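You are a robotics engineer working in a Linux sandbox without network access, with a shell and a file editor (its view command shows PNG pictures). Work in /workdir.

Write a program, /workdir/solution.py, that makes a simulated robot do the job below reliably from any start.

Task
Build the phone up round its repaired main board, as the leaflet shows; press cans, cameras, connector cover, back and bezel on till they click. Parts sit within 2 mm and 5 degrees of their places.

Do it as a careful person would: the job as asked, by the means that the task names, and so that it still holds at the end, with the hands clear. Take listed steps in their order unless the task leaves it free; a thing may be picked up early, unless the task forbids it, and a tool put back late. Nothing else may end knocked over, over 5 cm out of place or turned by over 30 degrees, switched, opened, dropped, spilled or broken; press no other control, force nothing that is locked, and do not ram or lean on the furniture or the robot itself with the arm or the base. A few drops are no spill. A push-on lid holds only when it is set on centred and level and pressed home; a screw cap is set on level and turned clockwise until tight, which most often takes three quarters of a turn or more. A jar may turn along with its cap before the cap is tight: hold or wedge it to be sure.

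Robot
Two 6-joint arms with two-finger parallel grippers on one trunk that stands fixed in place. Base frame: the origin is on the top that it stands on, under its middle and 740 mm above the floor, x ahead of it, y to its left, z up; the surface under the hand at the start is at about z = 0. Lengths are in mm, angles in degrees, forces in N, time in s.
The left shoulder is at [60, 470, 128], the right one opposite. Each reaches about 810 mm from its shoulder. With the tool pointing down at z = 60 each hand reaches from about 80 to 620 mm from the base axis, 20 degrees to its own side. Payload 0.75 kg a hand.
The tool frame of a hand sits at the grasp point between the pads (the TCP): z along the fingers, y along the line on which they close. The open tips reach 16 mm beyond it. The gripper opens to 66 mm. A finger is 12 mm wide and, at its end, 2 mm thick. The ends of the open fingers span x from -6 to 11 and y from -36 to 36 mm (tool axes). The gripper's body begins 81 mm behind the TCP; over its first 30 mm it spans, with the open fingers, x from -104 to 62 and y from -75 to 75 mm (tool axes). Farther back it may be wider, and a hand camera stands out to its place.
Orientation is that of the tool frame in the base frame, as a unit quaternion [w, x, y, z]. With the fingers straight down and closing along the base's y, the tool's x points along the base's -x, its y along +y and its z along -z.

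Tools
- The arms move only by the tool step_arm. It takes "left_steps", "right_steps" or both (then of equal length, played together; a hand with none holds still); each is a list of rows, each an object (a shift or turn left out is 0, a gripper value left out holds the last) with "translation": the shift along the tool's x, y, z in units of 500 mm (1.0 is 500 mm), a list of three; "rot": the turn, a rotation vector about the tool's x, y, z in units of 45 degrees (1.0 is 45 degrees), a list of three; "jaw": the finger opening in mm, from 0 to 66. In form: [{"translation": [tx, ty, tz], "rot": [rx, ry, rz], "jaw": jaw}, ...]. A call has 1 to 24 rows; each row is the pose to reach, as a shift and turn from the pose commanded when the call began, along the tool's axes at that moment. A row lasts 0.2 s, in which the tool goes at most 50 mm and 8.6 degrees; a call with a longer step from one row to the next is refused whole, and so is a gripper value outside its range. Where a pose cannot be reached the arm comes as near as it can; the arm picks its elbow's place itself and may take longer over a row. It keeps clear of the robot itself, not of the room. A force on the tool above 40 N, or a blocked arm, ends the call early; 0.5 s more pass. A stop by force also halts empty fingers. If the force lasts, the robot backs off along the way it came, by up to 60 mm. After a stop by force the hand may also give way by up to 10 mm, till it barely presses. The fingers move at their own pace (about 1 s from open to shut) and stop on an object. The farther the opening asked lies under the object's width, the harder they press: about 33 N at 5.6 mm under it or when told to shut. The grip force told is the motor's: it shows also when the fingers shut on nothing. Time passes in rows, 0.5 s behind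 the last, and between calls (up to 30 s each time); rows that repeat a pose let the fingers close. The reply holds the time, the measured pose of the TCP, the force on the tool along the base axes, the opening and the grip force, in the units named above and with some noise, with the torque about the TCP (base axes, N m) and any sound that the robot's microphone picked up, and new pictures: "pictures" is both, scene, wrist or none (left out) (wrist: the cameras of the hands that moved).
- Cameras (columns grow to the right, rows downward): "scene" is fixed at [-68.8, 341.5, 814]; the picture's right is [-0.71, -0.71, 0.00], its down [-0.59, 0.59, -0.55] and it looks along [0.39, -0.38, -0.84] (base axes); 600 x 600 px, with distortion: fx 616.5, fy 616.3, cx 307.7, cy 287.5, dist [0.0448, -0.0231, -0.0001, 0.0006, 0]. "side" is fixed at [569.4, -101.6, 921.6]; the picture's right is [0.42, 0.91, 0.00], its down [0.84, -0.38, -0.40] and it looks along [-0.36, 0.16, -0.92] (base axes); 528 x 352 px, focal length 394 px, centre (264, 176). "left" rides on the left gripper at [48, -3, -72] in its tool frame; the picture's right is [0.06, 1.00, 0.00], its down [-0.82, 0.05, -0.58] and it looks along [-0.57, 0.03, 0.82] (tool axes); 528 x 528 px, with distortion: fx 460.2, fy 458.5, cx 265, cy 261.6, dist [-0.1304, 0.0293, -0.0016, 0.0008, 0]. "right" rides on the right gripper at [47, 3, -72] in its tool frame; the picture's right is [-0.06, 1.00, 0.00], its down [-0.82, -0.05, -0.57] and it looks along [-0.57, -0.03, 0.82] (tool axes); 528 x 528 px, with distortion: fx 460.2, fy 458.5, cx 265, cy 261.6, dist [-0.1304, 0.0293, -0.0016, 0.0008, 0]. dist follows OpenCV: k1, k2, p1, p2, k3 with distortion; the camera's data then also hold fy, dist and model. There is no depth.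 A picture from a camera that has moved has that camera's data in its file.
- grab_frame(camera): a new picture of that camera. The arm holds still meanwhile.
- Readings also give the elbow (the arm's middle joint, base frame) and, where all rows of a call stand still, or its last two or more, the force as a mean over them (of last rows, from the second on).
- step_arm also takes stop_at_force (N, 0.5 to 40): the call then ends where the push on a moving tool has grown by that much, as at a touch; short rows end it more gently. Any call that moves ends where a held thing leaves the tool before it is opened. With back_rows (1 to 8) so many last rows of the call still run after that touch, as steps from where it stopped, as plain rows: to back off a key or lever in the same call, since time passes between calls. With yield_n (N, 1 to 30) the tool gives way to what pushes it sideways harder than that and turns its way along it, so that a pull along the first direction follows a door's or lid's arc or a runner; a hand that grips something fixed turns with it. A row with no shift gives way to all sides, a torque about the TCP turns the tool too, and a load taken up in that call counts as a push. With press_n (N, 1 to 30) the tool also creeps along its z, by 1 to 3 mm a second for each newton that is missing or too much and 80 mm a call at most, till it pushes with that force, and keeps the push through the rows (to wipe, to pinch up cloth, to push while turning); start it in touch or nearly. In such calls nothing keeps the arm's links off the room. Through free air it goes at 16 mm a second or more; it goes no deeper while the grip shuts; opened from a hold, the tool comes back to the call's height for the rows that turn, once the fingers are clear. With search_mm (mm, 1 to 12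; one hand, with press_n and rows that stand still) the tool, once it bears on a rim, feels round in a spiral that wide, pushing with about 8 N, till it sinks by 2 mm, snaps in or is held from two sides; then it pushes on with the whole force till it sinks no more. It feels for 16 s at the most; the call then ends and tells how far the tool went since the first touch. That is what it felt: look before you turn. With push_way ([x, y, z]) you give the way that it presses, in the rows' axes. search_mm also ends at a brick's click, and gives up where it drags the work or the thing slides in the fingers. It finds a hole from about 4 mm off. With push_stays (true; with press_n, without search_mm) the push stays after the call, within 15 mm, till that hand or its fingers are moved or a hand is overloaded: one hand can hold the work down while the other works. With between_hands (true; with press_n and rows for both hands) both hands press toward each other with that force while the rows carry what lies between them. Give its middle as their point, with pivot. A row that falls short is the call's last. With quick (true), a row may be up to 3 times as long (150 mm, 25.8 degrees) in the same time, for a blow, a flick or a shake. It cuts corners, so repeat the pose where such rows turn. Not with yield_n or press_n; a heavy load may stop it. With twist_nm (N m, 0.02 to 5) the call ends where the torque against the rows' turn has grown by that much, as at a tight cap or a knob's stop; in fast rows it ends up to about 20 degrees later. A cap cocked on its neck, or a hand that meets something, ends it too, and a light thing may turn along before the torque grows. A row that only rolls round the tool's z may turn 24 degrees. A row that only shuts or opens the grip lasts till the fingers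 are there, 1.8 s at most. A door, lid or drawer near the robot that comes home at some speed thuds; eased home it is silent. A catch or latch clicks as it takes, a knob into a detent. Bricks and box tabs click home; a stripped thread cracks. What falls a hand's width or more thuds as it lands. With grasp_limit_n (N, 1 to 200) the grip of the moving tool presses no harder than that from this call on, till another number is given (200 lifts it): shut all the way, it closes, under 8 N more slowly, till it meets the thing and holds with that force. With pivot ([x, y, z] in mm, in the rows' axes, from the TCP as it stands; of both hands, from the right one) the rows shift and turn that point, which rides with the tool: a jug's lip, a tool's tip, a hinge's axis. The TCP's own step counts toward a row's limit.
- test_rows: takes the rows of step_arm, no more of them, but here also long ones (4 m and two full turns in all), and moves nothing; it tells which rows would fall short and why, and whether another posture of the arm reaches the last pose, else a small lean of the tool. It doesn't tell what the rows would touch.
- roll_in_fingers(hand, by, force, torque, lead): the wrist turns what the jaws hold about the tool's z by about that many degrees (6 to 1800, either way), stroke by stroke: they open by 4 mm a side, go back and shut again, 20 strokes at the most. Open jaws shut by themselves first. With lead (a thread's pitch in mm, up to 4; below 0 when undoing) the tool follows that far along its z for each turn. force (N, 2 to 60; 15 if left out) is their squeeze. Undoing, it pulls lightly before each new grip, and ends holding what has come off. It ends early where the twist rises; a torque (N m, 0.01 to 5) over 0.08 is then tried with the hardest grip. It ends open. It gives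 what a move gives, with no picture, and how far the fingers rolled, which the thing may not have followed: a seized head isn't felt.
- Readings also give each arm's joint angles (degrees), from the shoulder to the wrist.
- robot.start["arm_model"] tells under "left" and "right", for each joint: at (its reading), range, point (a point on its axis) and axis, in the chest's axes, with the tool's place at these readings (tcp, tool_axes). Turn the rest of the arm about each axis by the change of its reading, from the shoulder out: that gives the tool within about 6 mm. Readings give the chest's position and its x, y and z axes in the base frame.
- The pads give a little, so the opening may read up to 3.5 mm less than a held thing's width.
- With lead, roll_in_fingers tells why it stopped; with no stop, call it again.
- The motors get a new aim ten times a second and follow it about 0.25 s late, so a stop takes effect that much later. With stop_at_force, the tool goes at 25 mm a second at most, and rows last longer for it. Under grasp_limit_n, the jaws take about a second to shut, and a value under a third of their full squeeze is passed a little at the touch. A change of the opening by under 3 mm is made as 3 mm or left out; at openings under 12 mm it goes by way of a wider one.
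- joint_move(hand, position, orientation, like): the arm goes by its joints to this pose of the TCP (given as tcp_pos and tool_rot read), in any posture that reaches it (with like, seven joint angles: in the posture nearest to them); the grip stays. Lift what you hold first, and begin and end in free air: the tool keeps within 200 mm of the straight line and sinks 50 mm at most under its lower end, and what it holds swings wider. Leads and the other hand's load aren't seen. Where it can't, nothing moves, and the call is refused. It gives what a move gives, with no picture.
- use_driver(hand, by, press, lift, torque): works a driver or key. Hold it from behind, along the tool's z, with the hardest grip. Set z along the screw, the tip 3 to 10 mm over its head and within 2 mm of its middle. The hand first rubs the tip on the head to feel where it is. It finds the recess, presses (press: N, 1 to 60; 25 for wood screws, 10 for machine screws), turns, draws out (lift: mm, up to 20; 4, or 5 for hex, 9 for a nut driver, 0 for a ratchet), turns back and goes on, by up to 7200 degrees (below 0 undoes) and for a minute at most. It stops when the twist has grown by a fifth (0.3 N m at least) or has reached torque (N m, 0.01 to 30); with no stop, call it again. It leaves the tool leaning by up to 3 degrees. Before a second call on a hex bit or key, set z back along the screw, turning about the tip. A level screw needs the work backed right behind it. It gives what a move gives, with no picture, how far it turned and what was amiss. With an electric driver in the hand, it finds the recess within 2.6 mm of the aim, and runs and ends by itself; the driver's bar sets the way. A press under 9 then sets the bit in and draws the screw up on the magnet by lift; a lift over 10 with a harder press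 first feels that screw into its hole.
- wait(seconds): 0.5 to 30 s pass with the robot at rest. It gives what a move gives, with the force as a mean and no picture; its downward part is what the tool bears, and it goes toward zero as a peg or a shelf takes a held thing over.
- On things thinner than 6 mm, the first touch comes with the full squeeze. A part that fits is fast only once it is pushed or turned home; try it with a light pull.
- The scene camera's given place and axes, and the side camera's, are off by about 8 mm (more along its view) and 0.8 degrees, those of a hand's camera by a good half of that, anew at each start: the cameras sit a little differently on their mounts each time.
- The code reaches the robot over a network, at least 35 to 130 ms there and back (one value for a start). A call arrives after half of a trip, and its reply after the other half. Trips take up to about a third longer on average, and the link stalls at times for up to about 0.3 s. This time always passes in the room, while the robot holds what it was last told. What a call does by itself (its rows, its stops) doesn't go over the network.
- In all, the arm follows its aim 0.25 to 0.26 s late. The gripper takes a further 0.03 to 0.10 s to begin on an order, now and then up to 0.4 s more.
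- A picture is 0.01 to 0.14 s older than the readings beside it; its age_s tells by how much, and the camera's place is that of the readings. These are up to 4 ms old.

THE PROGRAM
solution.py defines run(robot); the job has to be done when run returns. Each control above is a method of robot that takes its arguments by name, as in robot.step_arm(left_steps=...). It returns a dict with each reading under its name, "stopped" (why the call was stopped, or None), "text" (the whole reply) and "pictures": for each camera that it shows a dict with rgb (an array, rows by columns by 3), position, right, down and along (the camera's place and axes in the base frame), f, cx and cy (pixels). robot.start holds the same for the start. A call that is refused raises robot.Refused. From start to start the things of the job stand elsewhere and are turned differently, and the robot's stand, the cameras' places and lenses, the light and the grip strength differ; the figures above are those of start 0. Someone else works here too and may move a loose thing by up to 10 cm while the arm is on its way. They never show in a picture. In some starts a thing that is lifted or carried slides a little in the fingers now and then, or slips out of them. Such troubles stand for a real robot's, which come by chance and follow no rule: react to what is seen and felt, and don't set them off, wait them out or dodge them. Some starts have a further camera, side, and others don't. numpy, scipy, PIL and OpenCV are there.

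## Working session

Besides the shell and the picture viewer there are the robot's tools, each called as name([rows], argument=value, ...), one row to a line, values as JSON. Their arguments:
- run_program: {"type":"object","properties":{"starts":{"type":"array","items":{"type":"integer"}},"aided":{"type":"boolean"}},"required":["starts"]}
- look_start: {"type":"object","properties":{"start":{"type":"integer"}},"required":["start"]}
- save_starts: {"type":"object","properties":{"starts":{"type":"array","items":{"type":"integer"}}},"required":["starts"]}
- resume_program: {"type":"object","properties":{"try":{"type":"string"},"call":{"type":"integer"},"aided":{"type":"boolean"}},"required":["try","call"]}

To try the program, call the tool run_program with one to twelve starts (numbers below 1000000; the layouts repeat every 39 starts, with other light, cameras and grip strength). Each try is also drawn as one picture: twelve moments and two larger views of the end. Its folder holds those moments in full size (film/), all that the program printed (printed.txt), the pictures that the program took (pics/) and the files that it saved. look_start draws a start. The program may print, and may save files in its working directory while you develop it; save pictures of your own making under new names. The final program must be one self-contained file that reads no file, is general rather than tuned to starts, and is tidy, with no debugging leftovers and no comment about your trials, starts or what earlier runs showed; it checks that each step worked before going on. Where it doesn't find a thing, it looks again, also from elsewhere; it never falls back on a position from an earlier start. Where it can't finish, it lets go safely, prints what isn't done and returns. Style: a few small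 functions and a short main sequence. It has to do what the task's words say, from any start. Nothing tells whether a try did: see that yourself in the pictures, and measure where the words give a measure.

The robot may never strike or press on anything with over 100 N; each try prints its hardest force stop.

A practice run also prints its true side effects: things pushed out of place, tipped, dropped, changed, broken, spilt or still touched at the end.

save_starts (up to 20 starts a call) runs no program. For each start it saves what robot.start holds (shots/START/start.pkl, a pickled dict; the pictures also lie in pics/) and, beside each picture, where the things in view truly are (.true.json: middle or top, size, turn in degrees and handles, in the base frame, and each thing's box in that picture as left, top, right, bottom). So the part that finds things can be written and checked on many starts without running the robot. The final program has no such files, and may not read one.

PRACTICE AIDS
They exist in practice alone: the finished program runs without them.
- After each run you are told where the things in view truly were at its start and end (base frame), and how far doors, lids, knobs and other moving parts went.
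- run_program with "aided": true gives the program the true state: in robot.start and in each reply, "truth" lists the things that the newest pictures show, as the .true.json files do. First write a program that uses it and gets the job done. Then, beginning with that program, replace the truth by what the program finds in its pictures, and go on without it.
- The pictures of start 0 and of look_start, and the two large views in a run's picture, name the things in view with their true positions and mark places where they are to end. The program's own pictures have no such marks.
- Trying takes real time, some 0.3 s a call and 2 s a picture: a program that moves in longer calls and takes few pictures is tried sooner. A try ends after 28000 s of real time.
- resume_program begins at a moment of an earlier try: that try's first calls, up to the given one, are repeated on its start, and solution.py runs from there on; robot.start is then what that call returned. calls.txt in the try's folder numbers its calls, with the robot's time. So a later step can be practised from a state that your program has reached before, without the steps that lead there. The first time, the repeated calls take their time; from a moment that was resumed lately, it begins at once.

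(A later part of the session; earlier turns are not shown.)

```bash
cd /workdir && cat src/30_vision.py src/35_models.py
```

```text
# ---------------------------------------------------------------- seeing

EDGE_NOISE = 1.2


def outline(x, y, w, h, r, spacing):
    """Points round a rounded rectangle, and the outward normals there."""
    points, normals = [], []
    for k, (u, v) in enumerate([(1, 1), (-1, 1), (-1, -1), (1, -1)]):
        corner = np.array([u * (w / 2 - r), v * (h / 2 - r)])
        n = int(np.ceil(r * 1.57 / spacing))
        a = np.pi / 2 * (k + (np.arange(n) + .5) / max(n, 1))
        arc = np.c_[np.cos(a), np.sin(a)]
        out = np.array([(0, 1), (-1, 0), (0, -1), (1, 0)][k])
        length = (h if k % 2 else w) - 2 * r
        n = int(round(length / spacing))
        along = np.outer((np.arange(n) + .5) / max(n, 1) * length, (-out[1], out[0]))
        points += [corner + r * arc, corner + r * out + along]
        normals += [arc, np.tile(out, (n, 1))]
    return np.vstack(points) + (x, y), np.vstack(normals)


class Body:
    """A rigid thing as a height map of rounded rectangles, each painted over the ones before."""
    CELL = .1

    def __init__(self, bottom, shapes):
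        self.bottom, self.shapes = bottom, shapes
        self.tops = np.array([-np.inf] + [s[5] for s in shapes])
        self.colours = np.array([(0, 0, 0)] + [s[6] for s in shapes], float)
        self.metal = np.array([False] + [s[6] in METALS for s in shapes])
        self.half = np.max([np.abs(s[:2]) + np.array(s[2:4]) / 2 for s in shapes], 0) + 1
        self.map = np.zeros((2 * self.half / self.CELL).astype(int)[::-1], np.uint8)
        for k, shape in enumerate(shapes, 1):
            rim = (outline(*shape[:5], self.CELL)[0] + self.half) / self.CELL
            cv2.fillConvexPoly(self.map, rim.astype(np.int32), k)
        self.levels = np.unique(np.r_[self.tops[1:], np.arange(bottom, self.tops.max(), .3)])[::-1]
        self.points, self.tangents = map(np.vstack, zip(*map(self.edges, range(len(shapes)))))

    def at(self, xy):
        cell = ((xy + self.half) / self.CELL).astype(int)
        return self.map[cell[..., 1].clip(0, len(self.map) - 1), cell[..., 0].clip(0, self.map.shape[1] - 1)]

    def edges(self, k):
        """Points on the upper and lower edges of one shape, with the edges' directions."""
        shape = self.shapes[k]
        xy, out = outline(*shape[:5], np.clip(max(shape[2:4]) / 40, .7, 3))
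        inner, outer = self.at(xy - .2 * out), self.at(xy + .2 * out)
        high = np.maximum(self.tops[inner], self.tops[outer])
        low = np.minimum(self.tops[inner], self.tops[outer]).clip(self.bottom)
        own = (inner == k + 1) & (outer <= k)
        step = own & (high - low > .3)
        tangent = np.c_[-out[:, 1], out[:, 0], 0 * high]
        return np.r_[np.c_[xy, high][own], np.c_[xy, low][step]], np.r_[tangent[own], tangent[step]]

    def cast(self, T, rays, gleam):
        """Depth and colour where the camera's rays meet this body, whose pose in the camera is T."""
        eye, rays = inv(T)[:3, 3], rays @ T[:3, :3]
        depth, colour = np.full(len(rays), np.inf), np.zeros((len(rays), 3))
        t = (self.levels - eye[2]) / np.minimum(rays[:, 2:], -1e-3)
        ends = eye[:2] + t[:, [0, -1], None] * rays[:, None, :2]
        near = np.flatnonzero(((ends.min(1) < self.half) & (ends.max(1) > -self.half)).all(1) & (t[:, 0] > 0))
        shape = self.at(eye[:2] + t[near, :, None] * rays[near, None, :2])
        inside = self.tops[shape] >= self.levels
        hit = np.flatnonzero(inside.any(1))
        level = inside[hit].argmax(1)
        shape = shape[hit, level]
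        shade = np.where(self.tops[shape] > self.levels[level], .8, np.where(self.metal[shape], gleam, 1))
        depth[near[hit]], colour[near[hit]] = t[near[hit], level], self.colours[shape] * shade[:, None]
        return depth, colour.clip(0, 250)


class View:
    """One picture. A scene is a list of bodies, each with its pose in the camera."""

    def __init__(self, picture):
        self.rgb = cv2.GaussianBlur(picture["rgb"].astype(np.float32), (0, 0), .7)
        self.f = np.array([picture["f"], picture.get("fy", picture["f"])])
        self.centre = np.array([picture["cx"], picture["cy"]])
        self.dist = picture.get("dist", np.zeros(5))
        axes = np.array([picture["right"], picture["down"], picture["along"]]).T
        self.given = pose(picture["position"], Rotation.from_matrix(axes).as_matrix())
        self.clear = np.zeros(self.rgb.shape[:2], np.uint8)
        self.clear[4:-4, 4:-4] = 1

    def pixels(self, points):
        k1, k2, p1, p2, k3 = self.dist
        x, y = np.moveaxis(points[..., :2] / np.maximum(points[..., 2:], 1e-3), -1, 0).clip(-1.2, 1.2)
        r = x * x + y * y
        radial = 1 + r * (k1 + r * (k2 + r * k3))
        return np.stack([x * radial + 2 * p1 * x * y + p2 * (r + 2 * x * x),
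                         y * radial + 2 * p2 * x * y + p1 * (r + 2 * y * y)], -1) * self.f + self.centre

    def sample(self, uv, blur=0):
        image = cv2.GaussianBlur(self.rgb, (0, 0), blur) if blur else self.rgb
        return cv2.remap(image, uv.astype(np.float32), None, cv2.INTER_LINEAR)

    def shows(self, uv):
        return self.clear[uv[..., 1].clip(0, len(self.clear) - 1).astype(int),
                          uv[..., 0].clip(0, self.clear.shape[1] - 1).astype(int)] > 0

    def edges(self, body, T, scene, gleam):
        """The edge points of a body that should show in a scene, with the change of colour at each."""
        points, tangents = carry(T, body.points), body.tangents @ T[:3, :3].T
        shown = self.shows(self.pixels(points))
        points, aside = points[shown], self.aside(points[shown], tangents[shown])
        rays = np.r_[points + 1.3 * aside, points - 1.3 * aside] / np.tile(points[:, 2:], (2, 1))
        depth, colour = np.full(len(rays), np.inf), np.tile(np.array(TABLE, float), (len(rays), 1))
        for other, P in scene:
            d, c = other.cast(P, rays, gleam)
            colour[d < depth], depth = c[d < depth], np.minimum(d, depth)
        ahead, behind = colour.reshape(2, -1, 3)
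        contrast = norm(unit(ahead) - unit(behind), axis=1) + np.abs(np.log(ahead.sum(1) / behind.sum(1)))
        good = (norm(ahead - behind, axis=1) > 22) & (contrast > .25)
        good &= np.abs(depth.reshape(2, -1).min(0) - points[:, 2]) < 1 + points[:, 2] / 150
        return Edges(self, T, points[good], aside[good], (ahead - behind)[good])

    def aside(self, points, tangents):
        """A step of one pixel across each edge."""
        return unit(np.cross(points, tangents)) * points[:, 2:] / self.f[0]

    def spot(self, camera, pattern, scale, middle, reach):
        """Poses, best first, at which a pattern lies flat within reach of a point, each with its likeness."""
        filled = np.where(self.clear[..., None], self.rgb, np.median(self.rgb[::4, ::4], (0, 1))).astype(np.float32)
        filled = tints(cv2.GaussianBlur(filled, (0, 0), .4 * scale * self.f[0] / norm(camera[:3, 3] - middle)))
        size = np.array(pattern.shape[1::-1])
        spread, finds = int(reach / scale), []
        grid = lattice(size + 2 * spread, scale)
        for yaw in np.arange(-180, 180, 5):
            uv = self.pixels(carry(np.float32(inv(camera) @ flat(*middle, yaw)), grid))
            plan = cv2.remap(filled, np.float32(uv), None, cv2.INTER_LINEAR, borderMode=cv2.BORDER_REPLICATE)
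            likeness = cv2.matchTemplate(plan, pattern, cv2.TM_CCOEFF_NORMED)
            _, best, _, cell = cv2.minMaxLoc(likeness)
            finds.append((best, flat(*middle, yaw) @ flat(*(np.array(cell) - spread) * scale)))
        return sorted(finds, key=lambda find: -find[0])


def tints(rgb):
    """Brightness and two colour differences, which a change of light shifts but hardly stretches."""
    return np.log(rgb + 15) @ np.float32([[.1, .1, .1], [-1, 1, 0], [-.5, -.5, 1]]).T


def lattice(size, scale):
    x, y = ((np.arange(n) - (n - 1) / 2) * scale for n in size)
    return np.float32(np.dstack([*np.meshgrid(x, y), np.zeros(size[::-1])]))


def plan_of(things, scale, margin, ground):
    """Bodies at their poses, seen from straight above; the first is the largest."""
    size = (2 * (things[0][0].half + margin) / scale).astype(int)
    grid = lattice(3 * size, scale / 3)
    image = np.tile(np.float32(ground), (*grid.shape[:2], 1))
    for body, T in things:
        shape = body.at(carry(inv(T), grid)[..., :2])
        image[shape > 0] = body.colours[shape[shape > 0]]
    return tints(cv2.resize(cv2.GaussianBlur(image, (0, 0), 1.5), size, interpolation=cv2.INTER_AREA))


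class Edges:
    """Edge points of one thing, in its own frame, to be matched to a picture."""

    def __init__(self, view, T, points, aside, change):
        self.view, self.change = view, change
        self.points, self.aside = carry(inv(T), points), aside @ T[:3, :3]

    def project(self, T):
        """Places and normals in the picture, and how a twist of pose T shifts each edge along its normal."""
        def pixels(P):
            return self.view.pixels(carry(P, self.points))
        uv = pixels(T)
        normals = unit(self.view.pixels(carry(T, self.points + self.aside)) - uv)
        return uv, normals, np.stack([((pixels(T @ twist(e / 100)) - uv) * normals).sum(1) * 100
                                      for e in np.eye(6)], 1)

    def offsets(self, uv, normals, reach):
        """How far along its normal each edge truly lies, and a weight for that."""
        line = uv[:, None] + np.arange(-reach - 1, reach + 1.1, .5)[:, None] * normals[:, None]
        value = (self.view.sample(line) * unit(self.change)[:, None]).sum(2)
        slope = (value[:, 2:] - value[:, :-2]) * self.view.shows(line[:, 1:-1])
        steps = np.arange(-reach, reach + .1, .5)
        before, middle, after = slope[:, :-2], slope[:, 1:-1], slope[:, 2:]
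        peaks = np.where((middle > before) & (middle >= after) & (before * after != 0), middle, 0)
        best = (np.sqrt(peaks.clip(0)) * np.exp(-(steps / reach) ** 2 / 2)).argmax(1)
        a, b, c, peak = (x[np.arange(len(uv)), best] for x in (before, middle, after, peaks))
        fine = .25 * (a - c) / np.minimum(a - 2 * b + c, -1e-6)
        return steps[best] + fine.clip(-.3, .3), ((peak - 2) / 6).clip(0, 1)

    def scores(self, T, moves, blur):
        """For each twist of pose T, how well the colours on both sides of the edges match."""
        some = np.linspace(0, len(self.points) - 1, min(len(self.points), 150)).astype(int)
        points, aside, change = self.points[some], self.aside[some] * blur, self.change[some]
        turned = T[:3, :3] @ Rotation.from_rotvec(moves[:, 3:], degrees=True).as_matrix()
        uv = self.view.pixels(np.float32(np.r_[points + aside, points - aside]) @ np.float32(turned).mT
                              + np.float32(carry(T, moves[:, None, :3])))
        ahead, behind = np.split(self.view.sample(uv, blur / 2), 2, axis=1)
        along = ((ahead - behind) * unit(change)).sum(2)
        across = norm(ahead - behind - along[..., None] * unit(change), axis=2)
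        seen = np.logical_and(*np.split(self.view.shows(uv), 2, axis=1))
        return (np.tanh(2 * (along - across * (along > 0)) / norm(change, axis=1).clip(40)) * seen).mean(1)

    def search(self, T, doubt):
        """Coarse to fine, the twists of pose T that are worth refining."""
        random, J = np.random.default_rng(0), self.project(T)[2]
        scatter = np.sqrt(((J @ doubt) * J).sum(1).mean())
        if scatter < 1.2:
            return []

        def draw(cov, count):
            return random.normal(size=(count, 6)) @ np.linalg.cholesky(cov).T
        blur = np.clip(scatter / 3, 1.5, 7)
        moves = 1.3 * draw(doubt, int(np.clip(30 * scatter ** 2, 200, 3000)))
        for _ in range(2 if scatter < 4 else 5):
            odds = self.scores(T, moves, blur) - .002 * ((moves @ inv(doubt)) * moves).sum(1)
            best = moves[np.argsort(-odds)[:16]]
            near = inv(inv(doubt) + 6 * J.T @ J / len(J) / blur ** 2)
            moves, blur = np.r_[best, np.repeat(best, 20, 0) + draw(near, 320)], max(1.5, blur * .7)
        return best[[0, 3, 9]]

    def align(self, T, doubt, move, reaches):
        """Refine a twist of pose T by least squares."""
        prior = inv(doubt)
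        for reach in reaches:
            uv, normals, J = self.project(T @ twist(move))
            (offset, weight), step = self.offsets(uv, normals, reach), np.zeros(6)
            noise = EDGE_NOISE ** 2 * max(1, len(uv) / 150)
            for _ in range(4):
                miss = offset - J @ step
                w = weight / (1 + (4 * miss / reach) ** 2) ** 2 / noise
                information = J.T @ (J * w[:, None])
                step = solve(information + prior, J.T @ (w * offset) - prior @ move)
            move = move + step
        met = (weight > .1) * np.exp(-(miss / 1.2) ** 2)
        share = met.sum() / max(self.view.shows(uv).sum(), .6 * len(uv))
        return Fit(T @ twist(move), share, move, information, prior @ move)

    def fit(self, T, doubt):
        if len(self.points) < 12:
            return Fit(T, np.nan)
        fits = [self.align(T, doubt, move, (4, 3, 2)) for move in (np.zeros(6), *self.search(T, doubt))]
        best = max(fits, key=lambda fit: fit.share - .002 * fit.move @ fit.pull)
        return self.align(T, doubt, best.move, (2, 2))


@dataclass
class Fit:
    """A pose in a picture, the share of edges that met there, and how firmly and which way they pull on it."""
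    pose: np.ndarray
    share: float
    move: np.ndarray = None
    information: np.ndarray = None
    pull: np.ndarray = None

# ---------------------------------------------------------------- the kit (mm; y runs to the phone's top)

TABLE, MAT, PINK, WHITE = (90, 115, 95), (200, 195, 180), (185, 112, 122), (232, 230, 222)
STEEL, SHINY, TIN, FLOOR = (140, 140, 142), (185, 183, 178), (140, 140, 135), (92, 96, 100)
DARK, BLACK, GREY, LENS = (42, 42, 42), (22, 22, 22), (80, 80, 82), (30, 35, 65)
BLUE, NAVY, TEAL, CYAN = (45, 60, 175), (35, 58, 90), (40, 80, 88), (50, 138, 143)
GOLD, ORANGE, RED, GREEN = (190, 140, 40), (205, 125, 40), (200, 45, 50), (85, 130, 95)
METALS = STEEL, SHINY, TIN, GOLD
GLEAMS = 1, 1.35, 1.8  # how much brighter metal may look, where it mirrors the light
BOTH = (-1, 1)


def box(w, h, top, colour, x=0, y=0, r=0):
    return x, y, w, h, r, top, colour


def disc(d, top, colour, x=0, y=0):
    return x, y, d, d, d / 2, top, colour


JIG = Body(0, [
    box(111.7, 195.7, 8, STEEL, r=8), box(51, 128, 22, BLACK),
    *[disc(7.2, 9.8, SHINY, 46 * u, 86 * v) for u in BOTH for v in BOTH],
    *[box(7, 13.5, 24.7, BLUE, 36.2 * u, y, .8) for u in BOTH for y in (62, -12)],
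    *[box(35.5, 9.2, 26.2, BLUE, 0, 79.2 * v, .8) for v in BOTH]])
FRAME = Body(22.5, [
    box(63.5, 147.3, 31.4, TEAL, r=5.4), box(57.5, 141.3, 25.1, FLOOR, r=3.3),
    *[box(21.8, 9, 27.3, DARK, 18 * u, 66.2) for u in BOTH], box(57.5, 1.5, 27.3, DARK, y=61.9),
    *[box(57.5, 1.5, top, DARK, y=y) for y, top in ((20.8, 30.3), (-33.7, 30.2), (-50.5, 27.3))],
    *[box(1.4, 54.5, 30.3, DARK, 28.2 * u, -6.45) for u in BOTH], box(1.5, 20, 27.3, DARK, -5.25, -60.7),
    disc(14.3, 26.4, DARK, -17, -42.1), disc(10.5, 25.1, FLOOR, -17, -42.1),
    box(22.6, 15.3, 27.7, SHINY, 16.3, -42.2)])
SHAPES = {
    "main board": [
        box(56.7, 38, 1.5, NAVY, r=2), box(7.1, 11.2, 4.7, GREY, 21.5, 12.5, .5),
        box(15, 15, 1.9, SHINY, -19, 8.9), box(13.2, 13.2, 1.6, NAVY, -19, 8.9),
        box(12.5, 12.5, 1.9, SHINY, -19, -8.1), box(10.7, 10.7, 1.6, NAVY, -19, -8.1),
        box(6.4, 2.2, 1.8, GOLD, -19, 8.9), box(5.1, 2.2, 1.8, GOLD, -19, -8.1),
        box(17.9, 20, 2.1, SHINY, 1, 5), box(15.6, 17.6, 2, DARK, 1, 5),
        box(9.9, 11.9, 2.1, SHINY, 20, -4), box(7.6, 9.6, 2, DARK, 20, -4),
        box(17.8, 4.9, 2.1, GOLD, 1, -13.5), box(15.6, 2.6, 2, DARK, 1, -13.5)],
    "large can": [box(19.9, 22, 2.4, TIN), *[disc(1, 2.4, DARK, 5 * u, 6 * v) for u in BOTH for v in BOTH]],
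    "small can": [box(11.8, 14, 2.4, TIN), disc(1, 2.4, DARK)],
    "large camera": [box(12.4, 12.4, 3.6, DARK), box(12.4, 12.4, 3.8, TIN), disc(9.4, 4.1, DARK)],
    "small camera": [box(10, 10, 3.3, DARK), box(9.8, 9.8, 3.5, GOLD), disc(7.5, 3.9, DARK)],
    "connector cover": [box(20, 6.9, 2.2, ORANGE)],
    "coin motor": [disc(9.7, 3.5, TIN), disc(7.1, 3.6, RED)],
    "earpiece": [box(12.7, 6.8, 3.8, SHINY), box(9.5, 3.5, 3.9, DARK)],
    "charging board": [box(32.5, 18.7, .9, GREEN, r=2.2), box(8.5, 6.8, 3.5, SHINY, -11, -5.2, 1),
                       box(11.1, 4, 1.2, DARK, 7, 4.1)],
    "loudspeaker": [box(21.9, 18.5, 4.7, DARK, r=2.8), box(15.1, 11.2, 4.9, TIN), box(11, 7, 5, GREY)],
    "battery": [box(53, 51.5, 4.1, WHITE, r=1.5), box(52.7, 7.7, 4.1, GOLD, y=21.6)],
    "coil plate": [box(53.7, 51.8, .7, DARK, r=1), disc(43.6, .9, ORANGE), disc(19.7, .9, DARK)],
    "SIM carrier": [box(23.2, 13, 1.4, TIN, -1, r=2), box(12.4, 9, 1.5, WHITE, -1), box(7.9, 6.3, 1.5, GOLD, -1.6),
                    box(2.4, 14.9, 2.2, TEAL, 11.3)],
    "back": [box(60.3, 144.4, 1, CYAN, r=5), disc(8.8, 1, DARK, -19, 50.3), disc(7, 1, DARK, -19, 33.3)],
    "bezel": [box(16.8, 32.9, 2.1, BLACK, r=2.6), disc(12.2, 2.4, TIN, y=8.5), disc(9.7, 2.4, LENS, y=8.5),
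              disc(9, 2.4, TIN, y=-8.5), disc(6.5, 2.4, LENS, y=-8.5)]}
# Per hand: the width of its mat, and for each part its place on the mat and the size of its rest.
RESTS = {
    "left": (169.9, {
        "main board": (-35, -85, 41, 18), "earpiece": (48, 35, 7.8, 15.8), "coin motor": (45, -85, 15.9, 6.8),
        "loudspeaker": (-40, 90, 27.9, 9.9), "charging board": (30, 90, 39.9, 9.9),
        "large can": (-45, -20, 27.9, 10.8), "small can": (0, -20, 19.8, 7.9),
        "connector cover": (48, -20, 8.8, 15.8), "large camera": (-45, 35, 17.8, 7.8),
        "small camera": (0, 35, 15.8, 6.8)}),
    "right": (189.9, {
        "back": (45, -30, 30, 100), "battery": (-50, -80, 31, 31), "coil plate": (-50, 0, 31, 31),
        "SIM carrier": (-62, 85, 14.8, 21.8), "bezel": (10, 90, 8.9, 39.8)})}
REST_TOP = 13
MATS = {side: Body(0, [box(width, 249.9, 5, MAT, r=6.3),
                       *[box(w, h, REST_TOP, PINK, x, y, .5) for x, y, w, h in rests.values()]])
        for side, (width, rests) in RESTS.items()}
# Sides of tin mirror the ground, so that only the top of such a part shows.
BODIES = {name: Body(shapes[0][5] - .3 if name.endswith(("can", "motor")) else 0, shapes)
          for name, shapes in SHAPES.items()}
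```

```bash
cd /workdir && cat src/60_bench.py src/70_parts.py dev/log.py dev/e22.py dev/head.py
```

```text
# ---------------------------------------------------------------- the bench

PARKED = backward("left", pose((250, 380, 217), DOWN))
SEEN = .45  # the share of a thing's edges that must meet the picture


def facing(yaw, pitch=0):
    """Fingers down, turned about the vertical and leaning about the line on which they close."""
    return turn("z", yaw) @ turn("y", pitch) @ DOWN


class Bench:
    """The arms and all that is known of the things before them."""

    def __init__(self, robot):
        self.robot, self.world, self.bodies = robot, World(), {}
        self.arms = {side: Arm(robot, self.world, side) for side in SIGN}
        self.add("jig", JIG, None, np.eye(4), np.zeros(6))
        self.add("frame", FRAME, "jig", np.eye(4), (.4, .4, .1, .1, .1, .3))
        for side, (_, rests) in RESTS.items():
            self.add(side + " mat", MATS[side], None, np.eye(4), np.zeros(6))
            for name, rest in rests.items():
                self.add(name, BODIES[name], side + " mat", flat(*rest[:2], REST_TOP), (.7, .7, .1, .3, .3, 1.5))

    def add(self, name, body, parent, T, spread):
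        self.bodies[name] = body
        self.world.put(name, parent, T, spread)

    def upon(self, name):
        """This thing and all that it carries."""
        return [other for other in self.bodies if name in dict(self.world.chain(other))]

    def fit(self, view, arm, name, T=None, doubt=None):
        scene = {other: (body, self.world.at(other, arm.camera)) for other, body in self.bodies.items()}
        if T is None:
            T, doubt = scene[name][1], self.world.doubt(name, arm.camera)
        scene.update({other: (self.bodies[other], T @ self.world.at(other, name)) for other in self.upon(name)})
        fits = [view.edges(self.bodies[name], T, scene.values(), gleam).fit(T, doubt) for gleam in GLEAMS]
        return max(fits, key=lambda fit: np.nan_to_num(fit.share))

    def look(self, arm, *names):
        """Correct the poses of these things by a picture. Tells whether the last one was seen."""
        view = arm.see()
        for name in names:
            fit = self.fit(view, arm, name)
            if self.world.parent[name] == arm.tips and fit.share < .8:
                fit = self.follow_slide(view, arm, name, fit)
            if fit.share > SEEN:
                self.world.correct(name, arm.camera, fit)
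        return fit.share > SEEN

    def follow_slide(self, view, arm, name, fit):
        """A held part may have slid down between the fingers."""
        slide = np.array([.2, .2, 1.5, 2, 2, .5])
        slid = self.fit(view, arm, name, self.world.at(name, arm.camera),
                        self.world.doubt(name, arm.camera) + np.diag(slide ** 2))
        if slid.share > max(fit.share + .15, SEEN) and slid.move[2] < -.6:
            self.world.loosen(name, slide)
            print("  slid", name, slid.move)
            return slid
        return fit

    def pattern(self, name, scale, margin, ground):
        return plan_of([(self.bodies[other], self.world.at(other, name)) for other in self.upon(name)],
                       scale, margin, ground)

    def overlook(self):
        """Rough places of the jig and the mats, from the scene camera."""
        view = View(self.robot.grab_frame(camera="scene")["pictures"]["scene"])
        for name, height in ("jig", 22), ("left mat", 10), ("right mat", 10):
            found = view.spot(view.given, self.pattern(name, 3, 5, TABLE), 3, (300, 0, height), 330)[0][1]
            self.world.put(name, None, found @ flat(z=-height), (40, 40, .3, .05, .05, 10))

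    def vantage(self, arm, point, distance, yaws):
        """Joint angles at which the camera looks at a point."""
        for yaw in yaws:
            for pitch in 10, 0, -10, -20:
                rot = facing(yaw, pitch)
                q = arm.angles(pose(point - rot @ (np.array([-.33, 0, .94]) * distance - (-45, 0, 89)), rot))
                if q is not None:
                    yield q
                    break

    def survey(self, arm, name, height):
        """Find the jig or a mat with a hand's camera, from its rough place on."""
        ahead = 55 * SIGN[arm.side]
        for q in self.vantage(arm, self.world.at(name)[:3, 3], 260, (ahead, ahead / 3, ahead * 1.6)):
            arm.swing(q)
            view, camera = arm.see(), self.world.at(arm.camera)
            middle = self.world.at(name)[:3, 3] + (0, 0, height)
            for _, found in view.spot(camera, self.pattern(name, 3, 5, TABLE), 3, middle, 90)[:3]:
                T = inv(camera) @ found @ flat(z=-height)
                for spread in (5, 5, 10, 3, 3, 3), (1, 1, 2, 1, 1, 1):
                    fit = self.fit(view, arm, name, T, np.diag(np.square(spread)))
                    T = fit.pose
                if fit.share > SEEN:
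                    self.world.put(name, None, flat(*found[:2, 3], 0, yaw_of(found)), (40, 40, .3, .05, .05, 10))
                    self.world.correct(name, arm.camera, fit)
                    return
        raise Trouble(f"the {name} was not found")



# ---------------------------------------------------------------- picking and placing


@dataclass
class Part:
    name: str
    host: str
    seat: tuple  # where its underside belongs on the host
    across: bool = False  # the fingers close along its x, else along its y
    clicks: bool = False
    hold: tuple = (0, 0)
    depth: float = 4  # how far below its top the fingers reach
    lean: float = 0  # the least that the fingers lean outward
    squeeze: float = 10

    @property
    def side(self):
        return "left" if self.name in RESTS["left"][1] else "right"


PARTS = [
    Part("main board", "frame", (0, 41.3, 25.1)),
    Part("large can", "main board", (1, 5, 1.5), clicks=True),
    Part("small can", "main board", (20, -4, 1.5), clicks=True),
    Part("large camera", "main board", (-19, 8.9, 1.6), clicks=True),
    Part("small camera", "main board", (-19, -8.1, 1.6), clicks=True),
    Part("connector cover", "main board", (1, -13.5, 1.5), across=True, clicks=True),
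    Part("coin motor", "frame", (-17, -42.1, 25.1)),
    Part("earpiece", "frame", (0, 66.8, 25.1), across=True, hold=(0, -1)),
    Part("charging board", "frame", (12.1, -61, 25.1)),
    Part("loudspeaker", "frame", (-17.4, -61, 25.1)),
    Part("battery", "frame", (0, -6.4, 25.1), depth=6, squeeze=25),
    Part("coil plate", "battery", (0, 0, 4.1)),
    Part("SIM carrier", "frame", (19.3, -42.2, 25.1), hold=(14.3, 0), depth=5.7, lean=20),
    Part("back", "frame", (0, 0, 31.2), across=True, clicks=True),
    Part("bezel", "back", (-19, 41.8, 1), across=True, clicks=True)]
CRUISE = 44
FINGER_SKIN = np.array([(x, y, -h) for h in (0, .7, 1.5, 3, 5, 8)
                        for x in np.linspace(-5.3 - .37 * h, 5.2 + .2 * h, 12)
                        for y in np.linspace(.1 * h - .2, 1.9 + .445 * h, 4)])


def above(T, height):
    return flat(z=height) @ T


def grip_on(body, hold, depth, yaw, lean):
    """The tips' pose on a body, with the middle of what they touch at the hold."""
    rot = facing(yaw, -lean)
    downhill = rot[:, 0] * (-1 if rot[2, 0] > 0 else 1)
    touch = min(10, depth / (1e-6 - downhill[2]))
    return pose((*(hold - downhill[:2] * (5 - touch / 2)), body.tops[1] - depth - 5 * downhill[2]), rot)


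def width_in(body, grip):
    return body.shapes[0][2 + np.abs(grip[:2, 1]).argmax()]


def headroom(bench, arm, tips, openings, held):
    """How far this pose of the tips must be raised for the fingers to clear everything."""
    points = carry(tips, np.vstack([arm.both(FINGER_SKIN, opening).reshape(-1, 3) for opening in openings]))
    need = -points[:, 2].min()
    for name, body in bench.bodies.items():
        if name != held:
            local = carry(inv(bench.world.at(name)), points)
            need = max(need, (body.tops[body.at(local[:, :2])] - local[:, 2]).max())
    return need


def reaches(arm, elbow, *goals):
    """Whether the tips can go to these poses and rise from them, with the elbow bent by so much."""
    return all(q is not None and q[2] > elbow for q in (arm.angles(above(T, h)) for T in goals for h in (0, 30)))


def choose_grip(bench, arm, part):
    """The most upright grip with which the arm reaches both the part and its seat."""
    world, yaw = bench.world, 90 if part.across else 90 + 90 * SIGN[arm.side]
    for lean in np.arange(part.lean, 45, 4):
        grip = grip_on(BODIES[part.name], part.hold, part.depth, yaw, lean)
        if reaches(arm, 50 - lean / 2, world.at(part.name) @ grip, world.at(part.host) @ pose(part.seat) @ grip):
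            return grip
    raise Trouble(f"the {part.name} is out of reach")


def travel(arm, goal):
    """Up, across and down to a pose."""
    here = arm.world.at(arm.tips)
    arm.go(*(above(T, max(CRUISE - T[2, 3], 0)) for T in (here, goal)), goal, pace=20)


def offset(world, part):
    """How far the part is from its seat."""
    return untwist(inv(pose(part.seat)) @ world.at(part.name, part.host))


def sights(world, name):
    """The things on which this one rests, from the bottom up, and itself."""
    return [name for name, _ in world.chain(name)[1:]]


def pick(bench, arm, name, grip, squeeze):
    world, width = bench.world, width_in(bench.bodies[name], grip)
    ground = sights(world, name)

    def goal(height=0):
        return above(world.at(name) @ grip, height)
    arm.jaw = min(width + 9, WIDE)
    travel(arm, goal(30))
    world.loosen(name, (1.5, 1.5, 0, 0, 0, 2.5))
    if not bench.look(arm, *ground):
        raise Trouble(f"the {name} is not where it was")
    arm.go(goal(9))
    bench.look(arm, *ground)
    arm.settle(goal(), .6, .4, 1)
    bench.look(arm, *ground)
    for _ in range(3):
        arm.settle(goal(), .4, .25, 1)
        arm.grip(0, 6, grasp_limit_n=squeeze)
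        miss = gap(world.at(arm.tips), goal())
        world.loosen(name, (.6, .6, .05, .3, .3, 1.5))
        bench.look(arm, *ground)
        if abs(miss[2]) < 1 and norm(miss[:2]) < 1.5 and abs(arm.opening - width) < 2.2:
            break
        print("  regrip", name, miss, arm.opening)
        arm.grip(width + 5)
    else:
        raise Trouble(f"the {name} was not gripped")
    world.move(name, arm.tips, (.1, .1, .1, .5, .5, .3))
    arm.go(above(world.at(arm.tips), 28), pace=8)
    bench.look(arm, *ground)
    print("  ok held", name, arm.opening, untwist(world.at(arm.tips, name))[:3], 'tilt %.0f' % (180 - tilt_of(world.at(arm.tips))))


def place(bench, arm, name, host, seat):
    world = bench.world
    ground = sights(world, host)

    def goal(height=0):
        return above(world.at(host) @ seat @ world.at(arm.tips, name), height)

    def look():
        return bench.look(arm, *ground, name)

    def drop():
        return max(headroom(bench, arm, goal(), (loose - 3, loose), name) + .5, 1.2)
    loose = arm.opening + 3.3
    travel(arm, goal(drop() + 16))
    for below in ground[1:]:
        world.loosen(below, (.2, .2, 0, 0, 0, .2))
    look()
    arm.go(goal(drop() + 7))
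    look()
    arm.settle(goal(drop() + 1), .6, 1)
    look()
    arm.settle(goal(drop()))
    look()
    arm.settle(goal(drop()))
    miss, fall, held = gap(world.at(arm.tips), goal(drop())), drop(), untwist(world.at(arm.tips, name))[:3]
    arm.grip(loose)
    world.put(name, host, seat, (.7, .7, .7, 1.5, 1.5, 2))
    arm.go(above(world.at(arm.tips), 25), pace=8)
    arm.grip(WIDE)
    for below in ground[1:]:
        world.loosen(below, (.2, .2, 0, 0, 0, .2))
    seen = look()
    off = untwist(inv(seat) @ world.at(name, host))
    good = seen and norm(off[:2]) < .9 and abs(off[2]) < 1.2 and norm(off[3:]) < 3
    print("  ok" if good else "BAD", "placed", name, "drop %.1f" % fall, held, miss, seen, off)


def poke(arm, point):
    """The pose of the shut tips with a corner on this point. They lean outward, as only a bent arm presses straight."""
    out = point[:2] - arm.shoulder
    for lean in range(8, 41, 4):
        rot = facing(np.degrees(np.arctan2(out[1], out[0])), -lean)
        touch = pose(point - 4 * rot[:, 0], rot)
        if reaches(arm, 64, touch):
            break
    return touch


def press(bench, arm, part):
    world, heard = bench.world, arm.clicks
    ground = sights(world, part.name)

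    def touch(height):
        return pose(top() - 4 * start[:3, 0] + (0, 0, height), start[:3, :3])

    def top():
        return carry(world.at(part.name), (0, 0, BODIES[part.name].tops.max()))
    start = poke(arm, top())
    arm.go(touch(20))
    bench.look(arm, *ground)
    arm.jaw = 0
    arm.go(touch(7))
    arm.settle(touch(1.5), .4, .5, 2)
    arm.settle(touch(-.6), .5, .4, 9)
    q, at = arm.q, world.at(arm.tips)
    try:
        for force in range(4, 45, 4):
            arm.push(q, np.array([0, 0, -force]))
            drift = gap(at, world.at(arm.tips))[:3]
            print("  v push", force, drift, arm.reply[arm.side + "_force"])
            if arm.clicks > heard or norm(arm.reply[arm.side + "_force"]) > 33:
                break
        arm.push(q, np.zeros(3))
    except Trouble as trouble:
        print("  press", trouble)
    arm.go(touch(25), pace=8)
    arm.grip(WIDE)
    for name in ground[1:]:
        world.loosen(name, (.5, .5, .7 * (name == part.name), 0, 0, .7))
    seen = bench.look(arm, *ground)
    print("  ok" if arm.clicks > heard else "BAD", "pressed", part.name, force, "q2 %.0f lean %.0f" % (q[2], 180 - tilt_of(at)), drift, seen, offset(world, part))


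WALL = 31.75


def slide_in(bench, arm, part):
    world = bench.world
    ground = "jig", "frame", part.name

    def goal(out, up):
        return world.at("frame") @ flat(out, 0, up) @ pose(part.seat) @ world.at(arm.tips, part.name)

    def nose():
        return carry(world.at(part.name, arm.tips), (-12.6, 0, 0))
    travel(arm, goal(35, 20))
    world.loosen("frame", (.2, .2, 0, 0, 0, .2))
    bench.look(arm, *ground)
    arm.go(goal(33, 4))
    bench.look(arm, *ground)
    for out, up in (30, 1), (27.5, .9), (26, .9), (24.5, .8), (23, .6), (22, .3), (20.5, .2), (18.5, .2), (16, .2), (13.5, .2), (11, .2), (8.5, .2), (6.5, .2), (4.7, .2):
        ok = arm.settle(goal(out, up), .4, .3, .8 if out > 27 else 9, nose())
        world.loosen(part.name, (.05, .05, .05, .1, .3, .1))
        if out < 25:
            world.loosen("frame", (.1, .1, .05, .05, .05, .1))
        seen = bench.look(arm, *ground[:3 if out > 12 else 2])
        print("  v sim" if ok and seen else "BAD sim", out, ok, seen, offset(world, part), arm.reply["right_force"])
    arm.grip(arm.opening + 6)
    world.move(part.name, "frame", (.3, .2, .1, .3, .3, .5))
    tips = world.at(arm.tips, "frame")
    arm.go(world.at("frame") @ flat(8) @ tips)
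    seen = bench.look(arm, *ground)
    print("  ok sim out", seen, offset(world, part))
    arm.grip(0, 5)

    def touch(out):
        return world.at("frame") @ pose((WALL + out + 5, -42.2, 23.5), tips[:3, :3])
    for out in 7, 5, 3, 1.5, .3:
        ok = arm.settle(touch(out), .5, .6, 9)
    arm.push(arm.must_reach(touch(0)), world.at("frame")[:3, 0] * -2)
    print("  ok sim", seen, gap(touch(0), world.at(arm.tips))[:3])
    arm.go(touch(8), above(touch(12), 12))
    arm.grip(WIDE)
    world.put(part.name, "frame", pose(part.seat), (.5, .3, .2, .3, .3, .5))
    world.loosen("frame", (.3, .3, 0, 0, 0, .3))
    bench.look(arm, "jig", "frame")


import pickle, time, os, copy
np.set_printoptions(precision=2,suppress=True,linewidth=200)
LOG=[]; SHOTS=[0]
def dump(): pickle.dump(LOG, open('log.pkl','wb')); pickle.dump(LOOKS, open('looks.pkl','wb'))
def _draw(view,edges,fit,tag):
    if not hasattr(view,'canvas'):
        view.canvas=cv2.resize(np.clip(255*(view.rgb.clip(0)/255.)**0.65,0,255).astype(np.uint8),None,fx=2,fy=2,interpolation=cv2.INTER_CUBIC); SHOTS[0]+=1; view.no=SHOTS[0]
    if len(edges.points)>1:
        uv,n,_=edges.project(fit.pose); d,w=edges.offsets(uv,n,2.5)
        for p,dd,ww in zip(uv,d,w):
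            q=tuple(np.round((p+.5)*2-.5).astype(int)); col=(0,255,0) if ww>.1 and abs(dd)<.6 else (255,255,0) if ww>.1 and abs(dd)<1.2 else (255,0,0)
            cv2.rectangle(view.canvas,q,(q[0]+1,q[1]+1),col,-1)
    cv2.imwrite('v%03d.jpg'%view.no,view.canvas[::-1,::-1,::-1],[1,88])
_efit=Edges.fit; TAG=['fingers']; LOOKS=[]; PICS=[0]
def _report(f,t):
    _draw(f.edges.view,f.edges,f,TAG[0])
    print('  v%03d %-16s n%4d share %.2f'%(f.edges.view.no,TAG[0],len(f.edges.points),f.share),f.move,'sd',np.sqrt(np.diag(f.doubt))[[0,1,2,5]],'%.1fs'%t,'g%d'%f.k)
KK=[0]
def _fit(self,T,doubt):
    f=_efit(self,T,doubt); f.edges=self; f.doubt=doubt; f.k=KK[0]; KK[0]+=1
    if TAG[0]=='fingers': _report(f,0)
    return f
Edges.fit=_fit
_bfit=Bench.fit
def _bf(self,view,arm,name,*a):
    TAG[0]=name; KK[0]=0; t=time.process_time(); f=_bfit(self,view,arm,name,*a); _report(f,time.process_time()-t); TAG[0]='fingers'
    LOOKS.append(dict(no=view.no,pic=view.pic,name=name,scene={o:self.world.at(o,arm.camera) for o in self.bodies},doubt=f.doubt,pose=f.pose,share=f.share,clear=cv2.imencode('.png',view.clear)[1],camera=self.world.at(arm.camera),tips=self.world.at(arm.tips,arm.camera),opening=arm.opening))
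    return f
Bench.fit=_bf
_pic=Arm.picture
def _pc(self):
    v=_pic(self); PICS[0]+=1; v.pic=PICS[0]; return v
Arm.picture=_pc
def snap(b,arm,tag=''):
    v=arm.see(); _draw(v,Edges(v,np.eye(4),np.zeros((0,3)),np.zeros((0,3)),None),None,tag); print('  v%03d snap'%v.no,tag)
    LOOKS.append(dict(no=v.no,pic=v.pic,name=tag,scene={o:b.world.at(o,arm.camera) for o in b.bodies},camera=b.world.at(arm.camera)))
_settle=Arm.settle
def _st(self,goal,*a,**k):
    t=self.reply['clock']; m0=gap(self.world.at(self.tips),goal); r=_settle(self,goal,*a,**k)
    print('  settle',r,'%.0fs'%(self.reply['clock']-t),m0,'->',gap(self.world.at(self.tips),goal)); return r
Arm.settle=_st
_take=Arm.take; CALLS=[0]
def _tk(self,reply):
    _take(self,reply)
    known=('clock','left','right','chest','stops so far','stopped')
    extra=[l for l in reply.get('text','').split('\n') if not l.startswith(known)]
    if extra or reply.get('stopped'): print('  !! t=%.1f'%reply['clock'],(reply.get('stopped') or '')[:90],extra)
    if hasattr(self,'aim'): LOG.append(dict(t=reply['clock'],side=self.side,q=self.q,aim=self.aim,tips=self.world.at(self.tips),F=reply[self.side+'_force'],o=self.opening,gf=reply[self.side+'_gripper_force']))
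Arm.take=_tk
def keep(b,tag):
    r=b.robot; b.robot=None
    for a in b.arms.values(): a.robot=None
    pickle.dump((b.world.__dict__,{s:{k:v for k,v in a.__dict__.items() if k!='world'} for s,a in b.arms.items()}),open(f'state_{tag}.pkl','wb'))
    b.robot=r
    for a in b.arms.values(): a.robot=r
    print('== kept',tag,'at t=',max(a.reply['clock'] for a in b.arms.values()))
def quiet(run):
    import io,contextlib,traceback
    def go(robot):
        buf=open('full.txt','w')
        with contextlib.redirect_stdout(buf):
            try: run(robot)
            except Exception: traceback.print_exc(file=buf)
        buf.close(); dump()
        print(''.join(l for l in open('full.txt') if not l.startswith(('  v','  settle','==','  ok','  !!'))))
    return go
TN={'main board':'repaired main board','large can':'large shield can','small can':'small shield can','earpiece':'phone earpiece','loudspeaker':'loudspeaker box','charging board':'small charging board','battery':'flat phone battery','coil plate':'charging coil plate','SIM carrier':'sim card carrier','back':'teal phone back','bezel':'camera bezel'}
def tru(A,name):
    for t in A.reply.get('truth',[]):
        if t['name']==TN.get(name,name): return t
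def views(b,A,name,spot,EV,kind,rng):
    world=b.world; world.put(name,None,flat(0,0,-100),np.ones(6)); A.jaw=WIDE; A.withdraw(); T=None; ev=dict(name=name,at=spot,kind=kind,pics=[])
    ahead=55*SIGN[A.side]
    for k,dist in enumerate((200,200,140)):
        p=np.r_[spot[:2]+rng.normal(size=2)*25,8] if k<2 or not T else np.array(T['centre'])
        for q in list(b.vantage(A,p,dist,np.roll([ahead,ahead/3,ahead*1.6,0],-k)))[:1]:
            A.swing(q)
            if k<2: b.look(A,'jig',A.side+' mat')
            snap(b,A,'lost '+name); T=tru(A,name) or T; ev['pics'].append(len(LOOKS)-1)
    ev['truth']=T; EV.append(ev); pickle.dump(EV,open('ev.pkl','wb')); dump()
    print('LOST',kind,name,spot.round(),[(T or {}).get(k) for k in ('centre','tilt')])
    if T and T.get('tilt',0)<5: world.put(name,None,flat(*T['centre'][:2],T['centre'][2]-b.bodies[name].tops.max()/2,T['yaw']),np.ones(6))
@quiet
def run(robot):
    drops=False
    b=Bench(robot); world=b.world; rng=np.random.default_rng(int(robot.start['left_tcp_pos'][0]*10)); EV=[]
    for a in b.arms.values(): a.swing(PARKED)
    b.overlook()
    for side,A in b.arms.items():
        b.survey(A,side+' mat',10)
        A.see_fingers(); A.grip(30); A.see_fingers(); A.jaw=66
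        b.survey(A,'jig',22)
        b.look(A,'jig','frame')
        for part in PARTS:
            if part.side!=side or part.name in ('coin motor','earpiece','charging board','loudspeaker','SIM carrier','back','bezel'): continue
            keep(b,part.name)
            try:
                if drops:
                    if world.parent[part.host] is None and part.host!='jig': part=Part(part.name,'frame',(0,0 if part.name=='coil plate' else 40,27),part.across)
                    grip=choose_grip(b,A,part); pick(b,A,part.name,grip)
                    here=world.at(A.tips); far=world.at(part.host)@pose(part.seat)@grip; far[2,3]=CRUISE
                    A.go(shifted(here,gap(here,far)*rng.uniform(.05,1)),pace=20); spot=world.at(part.name)[:3,3]; A.grip(A.opening+8)
                    views(b,A,part.name,spot,EV,'drop',rng); continue
                pick(b,A,part.name,choose_grip(b,A,part),part.squeeze)
                if part.lean: slide_in(b,A,part)
                else: place(b,A,part.name,part.host,pose(part.seat))
                if part.clicks: press(b,A,part)
                if 'stops so far' in A.reply['text']: A.withdraw()
            except Trouble as e:
                print('TROUBLE',part.name,'t=%.0f'%A.reply['clock'],str(e)[-60:],world.at(A.tips)[:3,3])
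                if 'left the tool' in str(e):
                    views(b,A,part.name,world.at(A.tips)[:3,3],EV,'slip',rng)
                    if part.name in('main board','battery','back'): world.put(part.name,part.host,pose(part.seat),np.ones(6))
                else:
                    snap(b,A,'trouble')
                    if world.parent[part.name]==A.tips: world.put(part.name,None,flat(0,0,-100),np.ones(6))
                    A.jaw=A.opening+5 if A.opening<60 else 66; A.withdraw(); A.grip(WIDE); snap(b,A,'trouble')
        A.withdraw(); A.swing(PARKED)
import cv2, json, pickle, glob, time, sys
import numpy as np
np.set_printoptions(precision=2,suppress=True,linewidth=200)
sys.path.insert(0,'/workdir/dev')
from truths import truth,start
for _f in sorted(glob.glob('/workdir/src/[0-8]*.py')): exec(compile(open(_f).read(),_f,'exec'))
def load(f):
    j=json.load(open(f[:-4]+'.json')); j['rgb']=cv2.imread(f)[:,:,::-1].copy(); return j
def save(ims,cols=None,f='/workdir/dev/m.png'):
    cols=cols or len(ims); H=max(i.shape[0] for i in ims);W=max(i.shape[1] for i in ims); rows=(len(ims)+cols-1)//cols
    M=np.zeros((rows*H,cols*W,3),np.uint8)
    for k,i in enumerate(ims): M[k//cols*H:k//cols*H+i.shape[0],k%cols*W:k%cols*W+i.shape[1]]=i
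    cv2.imwrite(f,M[:,:,::-1])
def looks(run):
    d=sorted(glob.glob(f'/workdir/runs/*{run}'))[-1]; L=pickle.load(open(d+'/looks.pkl','rb'))
    P=[f for f in sorted(glob.glob(d+'/pics/*.png'),key=lambda f:int(f.split('/')[-1].split('_')[0])) if not f.endswith(('scene.png','side.png')) and '/000_' not in f]
    for l in L: l['file']=P[l['pic']-1]
    return L
def viewof(l):
    v=View(load(l['file']))
    if 'clear' in l: v.clear=cv2.imdecode(l['clear'],0)
    return v
def rectify(l,name,origin,u,v,ur,vr,px,gamma=.6):
    """plane in thing's frame; returns image with ticks each mm"""
    V=View(load(l['file'])); U,W=np.meshgrid(np.arange(*ur,1/px),np.arange(*vr,1/px))
    P=np.array(origin)+U[...,None]*np.array(u)+W[...,None]*np.array(v)
    im=cv2.remap(load(l['file'])['rgb'],V.pixels(carry(l['scene'][name],P)).astype(np.float32),None,cv2.INTER_CUBIC)
    im=(255*(im/im.max())**gamma).astype(np.uint8)
    for a in range(int(np.ceil(ur[0])),int(ur[1])+1): x=int((a-ur[0])*px); cv2.line(im,(x,0),(x,9 if a%5==0 else 4),(255,0,0),1)
    for a in range(int(np.ceil(vr[0])),int(vr[1])+1): y=int((a-vr[0])*px); cv2.line(im,(0,y),(9 if a%5==0 else 4,y),(255,0,0),1)
    return im
```

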